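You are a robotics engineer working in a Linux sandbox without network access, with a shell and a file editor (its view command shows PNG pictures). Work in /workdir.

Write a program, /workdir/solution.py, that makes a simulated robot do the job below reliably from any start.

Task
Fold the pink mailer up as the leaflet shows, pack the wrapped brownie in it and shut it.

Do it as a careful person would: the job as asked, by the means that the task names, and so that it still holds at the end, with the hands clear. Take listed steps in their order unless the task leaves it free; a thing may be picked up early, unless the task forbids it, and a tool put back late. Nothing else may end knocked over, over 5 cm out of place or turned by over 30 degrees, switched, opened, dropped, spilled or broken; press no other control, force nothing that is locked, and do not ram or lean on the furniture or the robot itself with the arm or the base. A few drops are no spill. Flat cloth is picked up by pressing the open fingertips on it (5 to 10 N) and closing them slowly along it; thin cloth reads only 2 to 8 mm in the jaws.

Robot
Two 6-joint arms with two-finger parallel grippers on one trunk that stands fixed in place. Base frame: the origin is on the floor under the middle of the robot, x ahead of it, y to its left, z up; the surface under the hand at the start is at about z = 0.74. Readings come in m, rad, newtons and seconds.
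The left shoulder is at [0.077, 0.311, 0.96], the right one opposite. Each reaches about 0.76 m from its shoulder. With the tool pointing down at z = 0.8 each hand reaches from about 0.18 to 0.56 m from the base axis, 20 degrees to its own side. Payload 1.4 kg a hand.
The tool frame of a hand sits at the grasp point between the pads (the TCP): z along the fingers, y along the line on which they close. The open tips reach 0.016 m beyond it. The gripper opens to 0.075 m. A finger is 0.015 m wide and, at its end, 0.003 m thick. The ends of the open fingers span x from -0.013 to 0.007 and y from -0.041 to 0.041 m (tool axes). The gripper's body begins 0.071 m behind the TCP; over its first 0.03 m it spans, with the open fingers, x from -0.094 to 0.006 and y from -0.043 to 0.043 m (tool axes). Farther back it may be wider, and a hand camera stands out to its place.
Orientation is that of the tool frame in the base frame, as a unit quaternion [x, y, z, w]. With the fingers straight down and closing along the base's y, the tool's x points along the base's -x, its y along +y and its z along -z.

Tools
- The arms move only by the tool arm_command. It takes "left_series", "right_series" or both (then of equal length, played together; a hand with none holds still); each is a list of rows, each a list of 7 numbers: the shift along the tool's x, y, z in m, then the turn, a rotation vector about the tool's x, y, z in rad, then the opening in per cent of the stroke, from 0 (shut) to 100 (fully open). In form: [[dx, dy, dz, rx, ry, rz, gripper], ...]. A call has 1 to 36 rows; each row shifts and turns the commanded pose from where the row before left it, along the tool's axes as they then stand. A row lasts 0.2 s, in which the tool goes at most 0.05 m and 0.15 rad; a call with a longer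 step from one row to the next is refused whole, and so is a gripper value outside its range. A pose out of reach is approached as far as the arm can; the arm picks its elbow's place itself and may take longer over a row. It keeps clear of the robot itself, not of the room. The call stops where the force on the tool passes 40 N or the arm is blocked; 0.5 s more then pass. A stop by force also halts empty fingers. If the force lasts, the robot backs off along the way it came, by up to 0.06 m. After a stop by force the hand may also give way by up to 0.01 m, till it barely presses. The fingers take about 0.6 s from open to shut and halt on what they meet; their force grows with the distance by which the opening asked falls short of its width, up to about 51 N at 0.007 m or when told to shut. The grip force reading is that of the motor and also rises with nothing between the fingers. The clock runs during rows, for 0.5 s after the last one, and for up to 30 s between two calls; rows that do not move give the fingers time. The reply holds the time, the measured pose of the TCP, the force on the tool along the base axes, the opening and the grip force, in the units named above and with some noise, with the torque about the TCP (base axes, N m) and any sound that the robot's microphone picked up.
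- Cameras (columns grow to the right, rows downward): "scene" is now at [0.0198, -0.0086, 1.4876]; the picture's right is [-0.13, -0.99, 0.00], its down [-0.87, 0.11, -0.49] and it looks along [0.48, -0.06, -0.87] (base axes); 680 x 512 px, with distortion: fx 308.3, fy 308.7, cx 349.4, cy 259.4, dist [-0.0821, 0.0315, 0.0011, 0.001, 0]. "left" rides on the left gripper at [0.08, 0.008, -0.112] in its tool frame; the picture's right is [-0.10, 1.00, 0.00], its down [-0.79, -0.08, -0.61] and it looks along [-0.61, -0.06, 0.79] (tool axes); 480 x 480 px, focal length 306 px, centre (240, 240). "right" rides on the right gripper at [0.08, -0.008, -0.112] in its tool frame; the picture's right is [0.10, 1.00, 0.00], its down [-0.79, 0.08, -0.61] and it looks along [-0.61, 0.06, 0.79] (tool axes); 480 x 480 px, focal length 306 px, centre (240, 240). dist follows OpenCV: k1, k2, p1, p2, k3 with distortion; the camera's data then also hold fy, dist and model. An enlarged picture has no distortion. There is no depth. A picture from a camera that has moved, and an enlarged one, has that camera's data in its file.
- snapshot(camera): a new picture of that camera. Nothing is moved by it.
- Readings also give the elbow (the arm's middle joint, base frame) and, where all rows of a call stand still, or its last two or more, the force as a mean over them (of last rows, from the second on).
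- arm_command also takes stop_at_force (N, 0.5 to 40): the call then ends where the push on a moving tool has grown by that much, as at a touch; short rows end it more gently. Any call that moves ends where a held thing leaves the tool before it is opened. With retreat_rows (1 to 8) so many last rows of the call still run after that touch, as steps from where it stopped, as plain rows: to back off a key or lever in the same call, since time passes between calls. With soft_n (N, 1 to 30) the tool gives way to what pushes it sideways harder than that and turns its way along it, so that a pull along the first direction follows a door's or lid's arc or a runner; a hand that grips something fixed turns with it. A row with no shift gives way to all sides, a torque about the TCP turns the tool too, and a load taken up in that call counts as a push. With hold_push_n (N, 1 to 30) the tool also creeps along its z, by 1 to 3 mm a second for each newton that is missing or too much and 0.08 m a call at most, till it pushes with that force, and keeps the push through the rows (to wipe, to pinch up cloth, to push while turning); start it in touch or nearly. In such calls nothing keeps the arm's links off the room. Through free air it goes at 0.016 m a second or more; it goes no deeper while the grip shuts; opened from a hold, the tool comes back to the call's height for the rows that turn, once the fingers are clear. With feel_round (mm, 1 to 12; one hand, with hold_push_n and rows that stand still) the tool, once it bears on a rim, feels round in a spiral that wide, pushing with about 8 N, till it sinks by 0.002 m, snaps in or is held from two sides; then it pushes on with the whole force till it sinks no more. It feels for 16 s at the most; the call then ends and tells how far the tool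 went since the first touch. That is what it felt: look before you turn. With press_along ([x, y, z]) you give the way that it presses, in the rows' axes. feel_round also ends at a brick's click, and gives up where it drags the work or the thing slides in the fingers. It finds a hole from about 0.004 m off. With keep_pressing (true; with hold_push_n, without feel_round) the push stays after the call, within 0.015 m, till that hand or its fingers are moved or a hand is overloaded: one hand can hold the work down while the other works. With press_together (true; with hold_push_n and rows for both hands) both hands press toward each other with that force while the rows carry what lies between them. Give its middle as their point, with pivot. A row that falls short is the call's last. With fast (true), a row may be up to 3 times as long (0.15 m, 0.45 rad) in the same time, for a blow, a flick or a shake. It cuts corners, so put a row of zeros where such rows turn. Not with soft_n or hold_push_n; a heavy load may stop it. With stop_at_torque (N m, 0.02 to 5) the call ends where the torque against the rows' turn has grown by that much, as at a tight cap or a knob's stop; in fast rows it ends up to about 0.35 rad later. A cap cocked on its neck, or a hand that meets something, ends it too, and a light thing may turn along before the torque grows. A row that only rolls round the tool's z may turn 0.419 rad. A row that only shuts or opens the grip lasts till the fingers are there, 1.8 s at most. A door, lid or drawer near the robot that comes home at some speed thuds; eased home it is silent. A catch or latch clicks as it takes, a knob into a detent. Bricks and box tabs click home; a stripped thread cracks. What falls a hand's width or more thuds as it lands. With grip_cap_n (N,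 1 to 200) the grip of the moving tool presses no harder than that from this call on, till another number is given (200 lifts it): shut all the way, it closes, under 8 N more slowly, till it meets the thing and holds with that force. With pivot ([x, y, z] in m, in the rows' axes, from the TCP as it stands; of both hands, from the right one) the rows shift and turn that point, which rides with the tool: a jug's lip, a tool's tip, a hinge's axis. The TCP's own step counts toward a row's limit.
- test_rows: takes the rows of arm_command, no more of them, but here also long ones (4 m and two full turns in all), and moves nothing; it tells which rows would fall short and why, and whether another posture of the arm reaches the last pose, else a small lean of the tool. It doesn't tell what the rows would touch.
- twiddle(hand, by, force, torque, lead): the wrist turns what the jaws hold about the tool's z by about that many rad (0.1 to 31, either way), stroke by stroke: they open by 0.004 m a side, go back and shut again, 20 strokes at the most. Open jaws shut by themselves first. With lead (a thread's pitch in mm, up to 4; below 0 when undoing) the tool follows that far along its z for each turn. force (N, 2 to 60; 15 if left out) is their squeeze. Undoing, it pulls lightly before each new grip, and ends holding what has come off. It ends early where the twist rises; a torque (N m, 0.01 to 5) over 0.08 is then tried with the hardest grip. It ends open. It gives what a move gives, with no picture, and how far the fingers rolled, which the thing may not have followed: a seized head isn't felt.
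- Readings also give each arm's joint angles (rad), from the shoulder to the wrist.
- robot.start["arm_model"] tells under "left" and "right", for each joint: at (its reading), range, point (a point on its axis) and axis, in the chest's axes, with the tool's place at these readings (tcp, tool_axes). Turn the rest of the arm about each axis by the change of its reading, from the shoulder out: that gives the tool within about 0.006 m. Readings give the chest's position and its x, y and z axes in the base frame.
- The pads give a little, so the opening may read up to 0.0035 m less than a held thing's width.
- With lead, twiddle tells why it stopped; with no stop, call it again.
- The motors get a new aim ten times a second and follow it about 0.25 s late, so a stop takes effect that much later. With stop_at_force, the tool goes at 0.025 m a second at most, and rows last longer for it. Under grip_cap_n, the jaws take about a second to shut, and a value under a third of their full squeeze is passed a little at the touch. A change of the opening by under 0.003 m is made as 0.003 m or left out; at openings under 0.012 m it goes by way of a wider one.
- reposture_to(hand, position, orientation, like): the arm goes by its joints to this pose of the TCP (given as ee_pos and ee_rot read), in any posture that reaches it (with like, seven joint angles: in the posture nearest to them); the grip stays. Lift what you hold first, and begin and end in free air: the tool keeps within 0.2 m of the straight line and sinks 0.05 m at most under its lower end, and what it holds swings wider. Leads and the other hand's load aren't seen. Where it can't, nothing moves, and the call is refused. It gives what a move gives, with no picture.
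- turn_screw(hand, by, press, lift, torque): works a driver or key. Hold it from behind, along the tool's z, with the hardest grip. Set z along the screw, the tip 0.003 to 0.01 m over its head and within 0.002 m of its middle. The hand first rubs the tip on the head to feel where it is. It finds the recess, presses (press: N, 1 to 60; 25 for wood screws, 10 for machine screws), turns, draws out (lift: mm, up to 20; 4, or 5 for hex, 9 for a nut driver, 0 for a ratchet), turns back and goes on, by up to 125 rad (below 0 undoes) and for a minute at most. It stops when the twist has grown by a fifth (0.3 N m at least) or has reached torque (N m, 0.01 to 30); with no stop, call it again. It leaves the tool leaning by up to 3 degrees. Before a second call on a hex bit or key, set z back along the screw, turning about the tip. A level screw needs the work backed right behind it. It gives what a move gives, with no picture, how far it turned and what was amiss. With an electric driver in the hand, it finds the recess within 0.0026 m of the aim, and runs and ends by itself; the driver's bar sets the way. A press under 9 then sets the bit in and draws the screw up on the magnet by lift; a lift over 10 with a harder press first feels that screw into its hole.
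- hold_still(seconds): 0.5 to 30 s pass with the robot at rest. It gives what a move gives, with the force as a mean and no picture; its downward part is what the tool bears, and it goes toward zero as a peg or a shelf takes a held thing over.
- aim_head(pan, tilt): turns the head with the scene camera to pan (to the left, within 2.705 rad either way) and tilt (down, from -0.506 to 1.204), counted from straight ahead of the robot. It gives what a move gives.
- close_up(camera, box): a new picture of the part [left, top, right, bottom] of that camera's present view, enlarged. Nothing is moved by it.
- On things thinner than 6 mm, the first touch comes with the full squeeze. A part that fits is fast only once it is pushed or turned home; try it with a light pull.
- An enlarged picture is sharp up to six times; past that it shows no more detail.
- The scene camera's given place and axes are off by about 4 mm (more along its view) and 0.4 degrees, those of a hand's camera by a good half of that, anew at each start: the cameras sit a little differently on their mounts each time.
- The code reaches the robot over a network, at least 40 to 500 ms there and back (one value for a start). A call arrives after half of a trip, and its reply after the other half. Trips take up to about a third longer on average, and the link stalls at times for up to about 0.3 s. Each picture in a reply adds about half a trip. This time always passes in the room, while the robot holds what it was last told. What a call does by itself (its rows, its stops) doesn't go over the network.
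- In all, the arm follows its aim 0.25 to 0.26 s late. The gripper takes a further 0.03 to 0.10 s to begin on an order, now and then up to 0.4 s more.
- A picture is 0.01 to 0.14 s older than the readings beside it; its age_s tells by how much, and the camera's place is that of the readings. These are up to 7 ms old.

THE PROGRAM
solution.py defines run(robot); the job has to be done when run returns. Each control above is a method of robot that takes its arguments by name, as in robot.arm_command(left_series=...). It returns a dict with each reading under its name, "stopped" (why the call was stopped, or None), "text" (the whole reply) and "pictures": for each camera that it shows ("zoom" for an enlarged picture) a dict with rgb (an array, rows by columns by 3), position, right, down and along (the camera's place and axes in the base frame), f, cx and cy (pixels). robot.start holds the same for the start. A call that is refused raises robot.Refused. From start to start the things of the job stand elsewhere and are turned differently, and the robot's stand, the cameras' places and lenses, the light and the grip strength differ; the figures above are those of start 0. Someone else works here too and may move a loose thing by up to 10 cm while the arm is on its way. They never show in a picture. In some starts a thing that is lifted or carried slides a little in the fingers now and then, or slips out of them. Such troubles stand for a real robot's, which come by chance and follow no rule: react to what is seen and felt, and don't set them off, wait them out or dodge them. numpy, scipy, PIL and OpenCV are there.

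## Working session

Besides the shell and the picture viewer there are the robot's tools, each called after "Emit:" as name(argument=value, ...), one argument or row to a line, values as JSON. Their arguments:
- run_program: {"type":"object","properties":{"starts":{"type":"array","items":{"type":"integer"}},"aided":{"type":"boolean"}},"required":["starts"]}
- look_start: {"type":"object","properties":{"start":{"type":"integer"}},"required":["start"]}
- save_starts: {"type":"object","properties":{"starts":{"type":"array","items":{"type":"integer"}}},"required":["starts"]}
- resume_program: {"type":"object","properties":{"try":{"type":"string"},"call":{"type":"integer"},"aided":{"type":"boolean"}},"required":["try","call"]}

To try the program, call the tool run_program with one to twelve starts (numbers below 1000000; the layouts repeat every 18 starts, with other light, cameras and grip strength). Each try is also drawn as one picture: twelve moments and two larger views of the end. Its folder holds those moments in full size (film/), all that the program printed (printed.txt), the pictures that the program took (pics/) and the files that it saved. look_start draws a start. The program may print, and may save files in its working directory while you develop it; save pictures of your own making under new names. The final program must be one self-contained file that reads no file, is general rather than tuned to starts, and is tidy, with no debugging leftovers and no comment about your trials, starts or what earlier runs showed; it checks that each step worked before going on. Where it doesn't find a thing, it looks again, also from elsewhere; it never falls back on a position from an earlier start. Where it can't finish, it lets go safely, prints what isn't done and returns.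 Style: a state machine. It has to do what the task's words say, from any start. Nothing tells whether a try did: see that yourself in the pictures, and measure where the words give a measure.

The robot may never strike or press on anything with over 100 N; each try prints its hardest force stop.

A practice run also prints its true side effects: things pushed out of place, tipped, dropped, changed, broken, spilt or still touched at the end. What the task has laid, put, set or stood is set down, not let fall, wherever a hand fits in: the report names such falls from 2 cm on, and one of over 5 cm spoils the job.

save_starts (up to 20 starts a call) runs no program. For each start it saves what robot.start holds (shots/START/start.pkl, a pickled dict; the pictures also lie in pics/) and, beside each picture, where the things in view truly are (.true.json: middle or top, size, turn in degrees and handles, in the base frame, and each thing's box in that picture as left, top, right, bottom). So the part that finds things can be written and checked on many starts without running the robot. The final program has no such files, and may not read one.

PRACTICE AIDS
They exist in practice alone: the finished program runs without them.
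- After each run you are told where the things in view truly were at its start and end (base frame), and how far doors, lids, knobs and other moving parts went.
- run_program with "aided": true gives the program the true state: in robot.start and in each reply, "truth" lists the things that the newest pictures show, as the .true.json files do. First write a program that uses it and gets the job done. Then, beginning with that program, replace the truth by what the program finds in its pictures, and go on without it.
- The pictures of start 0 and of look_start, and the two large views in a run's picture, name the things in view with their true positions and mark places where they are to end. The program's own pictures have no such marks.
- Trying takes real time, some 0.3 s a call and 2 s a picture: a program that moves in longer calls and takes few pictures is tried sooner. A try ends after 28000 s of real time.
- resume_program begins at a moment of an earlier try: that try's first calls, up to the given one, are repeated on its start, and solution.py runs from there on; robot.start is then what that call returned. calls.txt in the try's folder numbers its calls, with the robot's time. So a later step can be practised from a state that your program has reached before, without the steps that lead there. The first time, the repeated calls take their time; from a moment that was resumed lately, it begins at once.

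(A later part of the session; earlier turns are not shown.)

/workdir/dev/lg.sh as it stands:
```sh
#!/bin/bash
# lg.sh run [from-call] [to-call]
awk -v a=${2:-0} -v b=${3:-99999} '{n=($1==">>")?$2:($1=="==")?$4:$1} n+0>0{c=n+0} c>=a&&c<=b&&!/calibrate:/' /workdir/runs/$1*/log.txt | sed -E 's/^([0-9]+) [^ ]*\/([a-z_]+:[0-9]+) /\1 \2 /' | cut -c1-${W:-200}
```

```bash
cd /workdir; W=150 dev/lg.sh 081 165 | grep -E "==|!!|SEE|back=|box|set_back|side|wing|click|raise_f"
```

```text
165 bend_front:1449 R(60,-61,65) m(7,9,-10) g75 F6.5/12 L(-26,-14,-0) m(4,4,-3) g0 F22.2/22 box(380,-1,741,-87,0) front=61 RFE=38
168 SEE bend_front:1452/measure:809 [388.3   2.9 -87.3] err[ 8.3  3.9 -0.3] met0.94 wr0.00 front27/29 RFE17/20
== raise_front call 168 t 473.6
169 raise_front:1468 R(103,-87,78) m(-1,-1,1) g75 L(-21,-24,1) m(6,-1,-2) g0 F18.2/19 
170 raise_front:1469 R(44,-85,9) m(-0,1,2) g69 
171 raise_front:1470 R(41,-66,26) m(-3,-0,1) g42 F3.3/9 box(384,0,741,-86,0) front=52
172 raise_front:1471 R(41,-58,35) m(-3,-1,1) g7 front=81
173 raise_front:1472 R(41,-54,35) m(-3,2,2) g2:46 front=88 back=85
174 raise_front:1473 R(43,-54,35) m(-1,3,1) g2:46 F6.0/7 
176 raise_front:1476 L(-189,-28,78) m(1,2,-2) g0 
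177 SEE raise_front:1477/measure:809 [391.5   4.7 -85.8] err[8.5 4.7 0.2] met0.95 wr0.00 front88/88 back85/85
178 slide_back:1077 R(42,-59,36) m(-1,4,1) g2:46 F1.0/9 box(386,-3,742,-89,0) 
179 raise_front:1481 R(43,-54,34) m(-0,4,-0) g2:46 F6.0/7 
180 SEE raise_front:1482/measure:809 [394.7   0.7 -89.5] err[8.7 4.7 0.5] met0.90 wr0.01 front87/87 back84/85
== fold_left_ears call 180 t 504.7
183 fold_ear:1133 L(-49,-45,20) m(0,-0,-3) g0 F1.1/6 box(387,-5,741,-90,0) LFE=172
184 fold_ear:1134 L(-102,-19,23) m(2,4,0) g0 back=81 LFE=91
186 SEE 1111/fold_ear:1136/measure:809 [395.3  -0.8 -90.2] err[ 8.3  4.2 -0.2] met0.90 wr0.01 back81/81 LFE92/91
189 fold_ear:1133 L(-45,49,26) m(4,1,2) g0 F1.1/10 back=76 LBE=165
192 SEE 1111/fold_ear:1136/measure:809 [395.3  -1.6 -90.4] err[ 8.3  4.4 -0.4] met0.89 wr0.01 back75/76 LFE92/91 LBE88/87
195 pinch:994 L(-40,-58,31) m(0,-2,-1) g2:50 box(387,-7,741,-91,0) 
201 SEE old_left_ears:1492/measure:809 [396.4  -2.9 -90.8] err[8.4 4.1 0.2] met0.92 wr0.01 front89/89 back76/76
== fold_right_ears call 201 t 570.8
203 fold_ear:1132 R(122,-69,25) m(0,-1,2) g0 box(389,-7,742,-91,0) 
207 SEE 1111/fold_ear:1136/measure:809 [398.7  -1.9 -90.7] err[8.7 4.1 0.3] met0.93 wr0.01 back76/76 RFE92/91
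209 fold_ear:1132 R(104,94,15) m(-1,0,0) g0 box(390,-5,742,-90,0) RBE=-15
210 fold_ear:1133 R(45,51,29) m(-4,2,4) g0 F1.1/9 back=70 RBE=163
212 leave:946 R(174,35,61) m(1,7,0) g0 box(392,-4,742,-90,0) 
213 SEE 1111/fold_ear:1136/measure:809 [400.8  -0.3 -90.3] err[ 8.8  3.7 -0.3] met0.93 wr0.01 back71/70 RFE92/91 RBE87/86
== set_back call 213 t 615.5
214 set_back:1509 R(156,95,133) m(-0,10,2) g60 
215 set_back:1510 R(65,90,88) m(-1,-0,-1) g60 
216 set_back:1512 R(67,60,94) m(1,0,-1) g60 back=77
217 set_back:1512 R(67,60,94) m(1,0,-1) g60 
218 set_back:1512 R(67,60,94) m(1,0,-1) g60 
219 set_back:1512 R(67,60,94) m(1,0,-1) g60 
220 set_back:1513 R(66,60,94) m(0,0,-1) g3:7 back=88 RW=2
221 set_back:1514 R(66,60,94) m(0,0,-1) g30 
222 SEE set_back:1515/measure:809 [401.5  -0.3 -90.1] err[ 9.5  3.7 -0.1] met0.92 wr0.00 back88/88
223 set_back:1519 R(147,62,134) m(-1,5,1) g30 
224 set_back:1520 R(198,-9,109) m(-2,1,-1) g30 
225 SEE set_back:1521/measure:809 [401.9  -0.3 -90. ] err[8.9 3.7 0. ] met0.93 wr0.00 front88/88 back88/88 RW2/1
== fold_right_side call 225 t 649.1
226 get_under_side:1142 R(236,-24,36) m(1,1,-4) g0 
227 get_under_side:1143 R(228,-37,5) m(-0,-2,1) g0 
228 get_under_side:1145 L(-43,-57,43) m(1,6,3) g2:50 box(394,-7,757,-90,8) front=85 LO=7
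229 get_under_side:1146 R(185,-26,4) m(0,-1,-0) g0 
230 get_under_side:1147 L(-40,-57,31) m(-1,5,-1) g2:50 F5.0/6 box(394,-7,742,-90,1) front=88 RO=9 RT=5 RI=4 LO=1
231 SEE et_under_side:1148/measure:809 [401.2  -2.5 -89.7] err[7.2 4.5 0.3] met0.85 wr0.00 front89/88 back85/87 RO14/9
233 roll_side:1178 R(66,-3,49) m(3,2,-1) g62 F2.2/4 box(395,-5,741,-90,0) RBE=90 RO=90 RT=80 RI=10
234 roll_side:1180 R(71,-6,19) m(-3,-1,-2) g38 F4.1/7 RT=99 RI=48
236 roll_side:1182 R(84,-5,16) m(-2,0,0) g14 box(397,-4,741,-89,0) RT=79 RI=100
237 lock_side:1189 R(82,1,28) m(-3,-1,3) g14 
   >> 238 ['heard: click, click']
238 lock_side:1190 R(83,1,28) m(-2,-1,3) g9:22 
239 lock_side:1192 R(83,1,28) m(-2,-1,3) g9:22 
240 lock_side:1193 R(85,-2,26) m(0,-4,1) g9:23 F16.0/20 
241 lock_side:1194 R(84,0,28) m(-1,2,2) g9:22 
243 fold_right_side:1530 R(84,-0,28) m(-1,1,2) g9:50 
244 fold_right_side:1531 R(84,-1,27) m(-1,0,1) g9:49 F5.0/12 
== flatten_wing call 247 t 713.1
248 flatten_wing:1548 L(-189,-18,113) m(1,2,3) g0 
249 SEE flatten_wing:1549/measure:809 [404.3  -0.5 -89.4] err[ 8.3  4.5 -0.4] met0.92 wr0.02 back87/88 LFE92/91 LBE88/87 LW20/19
250 flatten_wing:1555 L(-97,34,122) m(2,2,-0) g0 
251 flatten_wing:1556 L(-111,69,118) m(1,-2,-2) g0 F1.6/10 lid=-5 LW=-14
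252 flatten_wing:1557 L(-122,38,127) m(1,6,5) g0 lid=-1 LW=-3
253 flatten_wing:1548 L(-192,-19,109) m(-2,1,-1) g0 
254 SEE flatten_wing:1549/measure:809 [404.5  -0.2 -89.4] err[ 8.5  4.8 -0.4] met0.92 wr0.02 back87/88 LFE92/91 LBE88/87 LW-1/-3
== fold_left_side call 254 t 734.4
255 get_under_side:1142 L(-240,-18,33) m(-5,7,-7) g0 
257 get_under_side:1143 L(-229,-34,2) m(-1,1,-2) g0 
258 get_under_side:1145 R(90,-6,28) m(-1,-1,-1) g9:50 box(394,-6,752,-89,6) 
259 get_under_side:1146 L(-186,-24,5) m(-1,1,1) g0 
260 get_under_side:1147 R(87,-5,28) m(-1,1,2) g9:50 F5.0/10 box(395,-5,742,-89,0) LO=8 LT=4 LI=4
261 SEE et_under_side:1148/measure:809 [402.2  -0.7 -89.2] err[ 7.2  4.3 -0.2] met0.91 wr0.02 front90/89 back86/88 LO12/8
263 roll_side:1178 L(-67,-5,48) m(-3,-0,-3) g61 F2.2/5 LBE=90 LO=90 LT=82 LI=10
264 roll_side:1180 L(-70,-4,21) m(4,1,-1) g38 F4.1/7 LT=99 LI=47
266 roll_side:1182 L(-81,-1,21) m(5,4,5) g14 box(397,-8,741,-90,0) RT=81 LT=70 LI=107
267 lock_side:1189 L(-81,2,26) m(4,0,1) g14 
268 lock_side:1190 L(-82,3,26) m(3,1,1) g9:14 LI=110
269 lock_side:1192 L(-83,3,26) m(2,1,1) g9:33 
270 lock_side:1193 L(-86,1,24) m(-1,-1,-1) g9:33 F16.0/21 
271 lock_side:1194 L(-82,3,26) m(3,2,2) g9:33 
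272 lock_side:1198 L(-82,2,26) m(3,2,2) g14 LI=107
273 lock_side:1189 L(-82,2,26) m(3,0,1) g14 
274 lock_side:1190 L(-83,2,26) m(2,0,1) g9:10 LI=111
275 lock_side:1192 L(-83,2,26) m(2,0,1) g9:8 
   >> 276 ['heard: click, click']
276 lock_side:1193 L(-86,-2,15) m(-1,-4,-10) g10:5 F14.0/12 LT=82 LI=99
277 lock_side:1194 L(-83,-0,15) m(2,2,0) g10:4 
281 fold_left_side:1567 R(201,-25,132) m(1,5,2) g24 
285 fold_left_side:1567 L(-202,-24,130) m(-2,6,0) g24 
286 SEE old_left_side:1568/measure:809 [404.1  -3.9 -89.1] err[ 8.1  4.1 -0.1] met0.79 wr0.00 RO90/90 LO90/90
```

```bash
cd /workdir && wc -l src/* dev/hook.py && cat dev/mk.sh && cat src/a_base.py src/b_arm.py
```

```text
   83 src/a_base.py
  291 src/b_arm.py
  114 src/c_see.py
  359 src/d_mailer.py
  445 src/e_job.py
  429 src/f_states.py
   97 dev/hook.py
 1818 total
#!/bin/bash
# mk.sh 'python settings'  -> dev build ; mk.sh final -> plain build
cd /workdir
if [ "$1" = final ]; then cat src/[a-f]_*.py > solution.py; else (cat src/[a-f]_*.py dev/hook.py; echo "$1") > solution.py; fi
python3 -m py_compile solution.py
import itertools
import re

import cv2
import numpy as np
from scipy.optimize import least_squares
from scipy.spatial.transform import Rotation

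MM = 0.001
DEG = np.pi / 180
X, Y, Z = np.eye(3)


class Trouble(Exception):
    """A step cannot be finished."""


def require(condition, trouble):
    if not condition:
        raise Trouble(trouble)


# ---------------------------------------------------------------- geometry

def unit(v):
    v = np.asarray(v, float)
    return v / np.linalg.norm(v)


def rot(v):
    return cv2.Rodrigues(np.asarray(v, float))[0]


def rotvec(R):
    return Rotation.from_matrix(R).as_rotvec()


def pose(p=(0, 0, 0), R=None):
    T = np.eye(4)
    T[:3, 3] = p
    if R is not None:
        T[:3, :3] = R
    return T


def pose6(x):
    return pose(x[:3], rot(x[3:]))


def inv(T):
    return pose(-T[:3, :3].T @ T[:3, 3], T[:3, :3].T)


def apply(T, p):
    return np.asarray(p, float) @ T[:3, :3].T + T[:3, 3]


def shifted(T, d):
    return pose(T[:3, 3] + d, T[:3, :3])


def turn_about(point, v):
    R = rot(v)
    return pose(point - R @ point, R)


def gap6(A, B):
    """Shift and turn that lead from pose A to pose B."""
    return np.r_[B[:3, 3] - A[:3, 3], rotvec(B[:3, :3] @ A[:3, :3].T)]


def blend(A, B, t):
    d = gap6(A, B) * t
    return pose(A[:3, 3] + d[:3], rot(d[3:]) @ A[:3, :3])


def facing(z, x):
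    """Rotation with the fingers along z and the camera's side towards x."""
    z = unit(z)
    x = unit(np.asarray(x, float) - z * np.dot(x, z))
    return np.c_[x, np.cross(z, x), z]


# -------------------------------------------------------------------- arms

JOINTS = [0, 1, 3, 4, 5, 6]
STIFFNESS = np.array([80, 80, 80, 10, 10, 10.0])      # N m / rad
DRAG = [[0.009, 0.006, 0.017, 0.017, 0.020, 0.016],   # rad that friction holds a joint back, moving up
        [0.004, 0.013, 0.019, 0.022, 0.019, 0.013]]   # and down
MOST_LEAD = 0.13                                      # an aim farther beyond the tool makes the robot stop as blocked
OPEN = 75                                             # mm between the fingers
FULL = 200                                            # the grip cap that is none
TIP = np.array([0.0, 0.0, 0.016])                     # middle of the fingers' ends, from the TCP
TIP_CORNERS = np.array([(0.0045, y, 0.0157) for y in (-0.0397, 0.0397)])   # what its camera sees of an open hand's ends
# The hand's corners that stand out farthest, from the fingertips: its camera, its jaws' rail and its wrist.
HAND = np.array([(0.102, y, z) for y in (-0.02, 0.02) for z in (-0.122, -0.158)]
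                + [(x, y, -0.095) for x in (0.006, -0.094) for y in (-0.046, 0.046)] + [(-0.01, 0, -0.2)])
TRUNK_FRONT, TRUNK_TOP = 0.15, 0.90                   # the plate that the shoulders stand on
# Expected size of each calibration term: base, joint zeros, camera mount, gear play, sag.
CALIBRATION_SPREAD = np.r_[[0.01] * 3, [0.02] * 3, [0.06] * 6, [0.004] * 3, [0.01] * 3, [0.002] * 6, [0.1] * 6]


class Chain:
    """The arm's kinematics as the motors know them."""

    def __init__(self, model, chest):
        self.at = np.array(model["at"])[JOINTS]
        self.low, self.high = np.array(model["range"])[JOINTS].T
        self.point = np.array(model["point"])[JOINTS] + chest
        self.axis = np.array([unit(model["axis"][j]) for j in JOINTS])
        axes = Rotation.from_matrix(np.array(model["tool_axes"]).T).as_matrix()
        self.tool = pose(np.array(model["tcp"]) + chest, axes)

    def forward(self, q):
        """Tool pose, joint axes and joint points."""
        R, t = np.eye(3), np.zeros(3)
        axes, points = np.empty((6, 3)), np.empty((6, 3))
        for j in range(6):
            axes[j], points[j] = R @ self.axis[j], R @ self.point[j] + t
            R = R @ rot(self.axis[j] * (q[j] - self.at[j]))
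            t = points[j] - R @ self.point[j]
        return pose(t, R) @ self.tool, axes, points

    def jacobian(self, q, at=(0, 0, 0)):
        T, axes, points = self.forward(q)
        return np.vstack([np.cross(axes, apply(T, at) - points).T, axes.T])

    def weight_torque(self, q):
        T, axes, points = self.forward(q)
        moment = np.cross(apply(T, [-0.04, 0, -0.12]) - points, -8 * Z)
        moment[:3] += np.cross((points[2] + points[3]) / 2 - points[:3], -15 * Z)
        moment[:2] += np.cross((points[2] - points[1]) / 2, -15 * Z)
        return (axes * moment).sum(1)


class Arm:
    """One arm: where its fingertips truly are, and what to command to get them somewhere."""

    def __init__(self, name, start):
        self.name = name
        self.side = 1 if name == "right" else -1
        self.chain = Chain(start["arm_model"][name], start["chest position"])
        self.aim = self.read_pose(start)
        self.mount = inv(self.aim) @ Picture(start["pictures"][name]).pose
        self.grip = OPEN
        self.way = np.zeros(6)                        # the way each joint last moved
        self.push = np.zeros(3)
        self.load = 0                                 # N that the fingers carry
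        self.adrift = False
        self.known = 0                                # pictures that its calibration rests on
        self.drag = np.array(DRAG)
        self.terms = np.zeros(len(CALIBRATION_SPREAD))
        self.tip_from_camera = inv(self.mount) @ pose(TIP)
        self.update(start)
        self.goal = self.tip

    def read_pose(self, reply):
        return pose(reply[self.name + "_ee_pos"], Rotation.from_quat(reply[self.name + "_ee_rot"]).as_matrix())

    def refine(self, q, T, trust):
        """Joint angles near q that agree with the tool pose T."""
        weight = np.array([1, 1, 1, 0.15, 0.15, 0.15]) * trust
        A = self.chain.jacobian(q) * weight[:, None]
        self.q = q + np.linalg.solve(A.T @ A + np.eye(6), A.T @ (gap6(self.chain.forward(q)[0], T) * weight))

    def learn(self):
        """After a move through free air, correct the friction of the joints that moved."""
        short = (self.planned - self.q) * self.way
        for j in np.nonzero((self.travel > 0.015) & (np.abs(short) < 0.02))[0]:
            self.drag[int(self.way[j] < 0), j] += 0.2 * (short[j] - 0.001)

    def update(self, reply):
        self.refine(np.array(reply[self.name + "_joint angles"])[JOINTS], self.read_pose(reply), 3)
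        self.gap, self.squeeze = reply[self.name + "_finger_gap"] / MM, reply[self.name + "_finger_force"]

    def camera_at(self, q, way, terms=None):
        t = self.terms if terms is None else terms
        sag = t[24:30] * self.chain.weight_torque(q) / STIFFNESS
        T = self.chain.forward(q + t[6:12] + (t[18:24] - 0.0025) * way + sag)[0]
        base = shifted(turn_about(self.chain.point[0], t[3:6]), t[:3])
        return base @ T @ pose6(t[12:18]) @ self.mount

    def tip_at(self, q, way):
        return self.camera_at(q, way) @ self.tip_from_camera

    @property
    def camera(self):
        return self.camera_at(self.q, self.way)

    @property
    def tip(self):
        return self.tip_at(self.q, self.way)

    def solve(self, T, q=None):
        """Joint readings that put the fingertips at T, or None if T is out of reach."""
        q = self.chain.at if q is None else q
        weight = np.array([1, 1, 1, 0.2, 0.2, 0.2])
        for _ in range(50):
            miss = gap6(self.tip_at(q, 0), T) * weight
            if np.abs(miss).max() < 5e-5:
                return q
            A = self.chain.jacobian(q, TIP) * weight[:, None]
            step = np.linalg.solve(A.T @ A + 1e-5 * np.eye(6), A.T @ miss)
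            q = np.clip(q + step * min(1, 0.4 / np.abs(step).max()), self.chain.low + 0.06, self.chain.high - 0.06)
        return None

    def reaches(self, T):
        corners = apply(T, HAND)
        clear = (corners[:, 0] > TRUNK_FRONT + 0.015) | (corners[:, 2] > TRUNK_TOP + 0.02)
        return clear.all() and self.solve(T) is not None

    def stiffness(self, direction):
        """Newtons that it takes to push the fingertips a metre that way."""
        return 1 / ((self.chain.jacobian(self.q, TIP)[:3].T @ direction) ** 2 / STIFFNESS).sum()

    def friction(self, q, way):
        """How far the command has to lead each joint to keep it moving that way."""
        lead = np.where(way > 0, self.drag[0], self.drag[1])
        lead[1] += 0.0023 * abs(self.chain.weight_torque(q)[1])
        return lead * way

    def plan(self, steps):
        """Motor aims and grips, row by row, for a list of Steps."""
        rows, way = [], self.way
        reached = turned = q = self.planned if self.push.any() else self.q
        T, push = self.goal, self.push
        for step in steps:
            end = T if step.pose is None else step.pose
            grip = self.grip if step.grip is None else step.grip
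            d = gap6(T, end)
            n = max(step.rows, int(np.ceil(max(np.linalg.norm(d[:3]), 0.17 * np.linalg.norm(d[3:])) / (step.pace * MM))))
            for k in range(1, n + 1):
                q = self.solve(blend(T, end, k / n), q)
                if q is None:
                    raise Trouble(f"the {self.name} hand cannot reach {np.round(end[:3, 3], 3)}")
                need = q - (self.terms[18:24] - 0.0025) * way - reached
                moving = np.abs(need) > 0.002
                new_way = np.where(moving, np.sign(need), way)
                if k == 1 and (new_way != way).any():
                    rows.append((self.motor_aim(reached, new_way, push), self.grip))
                turned, way = np.where(new_way != way, reached, turned), new_way
                reached = np.where(moving, q - (self.terms[18:24] - 0.0025) * way, reached)
                force = push + (step.push - push) * k / n
                rows.append((self.motor_aim(reached, way, force), self.grip + (grip - self.grip) * k / n))
            T, push, self.grip = end, step.push, grip
        self.goal, self.push, self.way = T, push, way
        self.planned, self.travel = reached, np.abs(reached - turned)
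        return rows

    def motor_aim(self, q, way, force):
        lean = self.chain.jacobian(q, TIP)[:3].T @ (force + self.load * Z) / STIFFNESS
        lean *= min(1, MOST_LEAD / (np.linalg.norm(self.chain.jacobian(q)[:3] @ lean) + 1e-9))
        return self.chain.forward(np.clip(q + self.friction(q, way) + lean, self.chain.low, self.chain.high))[0]

    def row(self, aim, grip):
        """The row of arm_command that takes the motors' aim there."""
        step, self.aim = inv(self.aim) @ aim, aim
        return np.r_[step[:3, 3], rotvec(step[:3, :3]), np.clip(100 * grip / OPEN, 0, 100)].tolist()

    def calibrate(self, views):
        """Fit the arm's errors to (joints, ways, true camera pose) triples; returns the usual miss that is left."""
        weight = np.r_[[1 / 0.0006] * 3, [1 / 0.003] * 3]

        def misses(x):
            gaps = [gap6(self.camera_at(q, way, x * CALIBRATION_SPREAD), T) * weight for q, way, T in views]
            return np.r_[np.concatenate(gaps), x]

        fit = least_squares(misses, self.terms / CALIBRATION_SPREAD, loss="soft_l1", f_scale=2, max_nfev=15)
        self.terms = fit.x * CALIBRATION_SPREAD
        self.goal = self.tip
        return np.median(np.linalg.norm((fit.fun[:6 * len(views)].reshape(-1, 6) / weight)[:, :3], axis=1))

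    def find_tips(self, picture, ends):
        """Place the fingertips by the pixels at which the hand's camera has seen the end of each."""
        if all(ends):
            seen = np.array([np.median(pixels, 0) for pixels in ends])
            fit = least_squares(lambda x: (picture.pixels(apply(inv(self.mount), TIP_CORNERS + x)) - seen).ravel(), np.zeros(3))
            self.tip_from_camera = inv(self.mount) @ pose(TIP + fit.x)
            self.goal = self.tip


class Step:
    """A straight piece of a hand's path: end pose, mm a row, opening in mm, and force to bear on the work."""

    def __init__(self, pose=None, pace=20, grip=None, push=(0, 0, 0), rows=1):
        self.pose, self.pace, self.grip, self.push, self.rows = pose, pace, grip, np.array(push, float), rows


class Hands:
    """Both arms behind the robot's arm_command."""

    def __init__(self, robot):
        self.robot = robot
        self.left, self.right = Arm("left", robot.start), Arm("right", robot.start)
        self.both = (self.left, self.right)
        self.reply = robot.start
        self.clicks = 0

    def take(self, reply):
        self.reply = reply
        self.clicks += sum(line.count("click") for line in reply["text"].splitlines() if line.startswith("heard"))
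        for arm in self.both:
            arm.update(reply)

    def move(self, paths):
        """Play {arm: [Step, ...]} together."""
        plans = {arm: arm.plan(steps) for arm, steps in paths.items()}
        count = max(map(len, plans.values()))
        todo = [{arm: rows[min(k, len(rows) - 1)] for arm, rows in plans.items()} for k in range(count)]
        while todo:
            series, played = {arm.name + "_series": [] for arm in todo[0]}, []
            for k, ends in enumerate(todo):
                gaps = [gap6(arm.aim, T) for arm, (T, _) in ends.items()]
                parts = 1 + int(max(max(np.linalg.norm(d[:3]) / 0.049, np.linalg.norm(d[3:]) / 0.148) for d in gaps))
                if len(played) + parts > 36:
                    break
                for left_over in range(parts, 0, -1):
                    for arm, (T, grip) in ends.items():
                        series[arm.name + "_series"].append(arm.row(blend(arm.aim, T, 1 / left_over), grip))
                    played.append((k, {arm: arm.aim for arm in ends}))
            self.take(self.robot.arm_command(**series))
            stop, short = self.reply["stopped"], re.search(r"out of reach.*?row (\d+).*?short by ([\d.]+)", self.reply["text"])
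            if stop:
                holding = {arm: (arm.aim, arm.grip) for arm in self.both if arm not in plans and arm.push.any()}
                self.lose_aims()
                require("left the tool" in stop, "the arms were " + stop)
                k, _ = played[int(re.search(r"row (\d+)", stop)[1]) - 1]
                todo = [{**ends, **holding} for ends in todo[min(k + 1, len(todo) - 1):]]
                continue
            k, aims = played[int(short[1]) - 1 if short else -1]
            for arm, aim in aims.items():
                arm.aim, arm.adrift = aim, arm.adrift or bool(short)
            require(not short or float(short[2]) < 0.025, "a pose was out of reach")
            todo = todo[k + 1:]

    def grip(self, arm, opening, force=FULL):
        """Work the fingers alone, to this opening or till they press with this force."""
        if force == FULL and opening == arm.grip == 0:      # just lifting the cap leaves a light hold as it is
            self.grip(arm, 0, 45)
        arm.grip, arm.load = opening, 0
        rows = [[0, 0, 0, 0, 0, 0, 100 * opening / OPEN]] * (3 if force > 50 else 6)
        self.take(self.robot.arm_command(**{arm.name + "_series": rows}, grip_cap_n=force))
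        if self.reply["stopped"]:
            self.lose_aims()

    def lose_aims(self):
        """A stop sets both arms' aims to about where they stand."""
        for arm in self.both:
            arm.aim, arm.adrift = arm.read_pose(self.reply), True

    def anchor(self, arm):
        """In free air, tell the arm its aim outright, which a stop may have shifted."""
        self.take(self.robot.reposture_to(hand=arm.name, position=arm.aim[:3, 3].tolist(), like=self.reply[arm.name + "_joint angles"],
                                          orientation=Rotation.from_matrix(arm.aim[:3, :3]).as_quat().tolist()))
        arm.adrift = False

    def glide(self, paths):
        """Move through free air, come to rest, and learn from where the arms end."""
        for arm in paths:
            if arm.adrift:
                self.anchor(arm)
        self.move({arm: steps + [Step(push=steps[-1].push, rows=2)] for arm, steps in paths.items()})
        for arm in paths:
            arm.learn()

    def place(self, paths, within=0.001):
        """Glide, then correct until the fingertips are where they should be."""
        self.glide(paths)
        for _ in range(3):
            off = [arm for arm in paths if np.linalg.norm(arm.tip[:3, 3] - arm.goal[:3, 3]) > within]
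            if off:
                self.move({arm: [Step(rows=2)] for arm in off})
```

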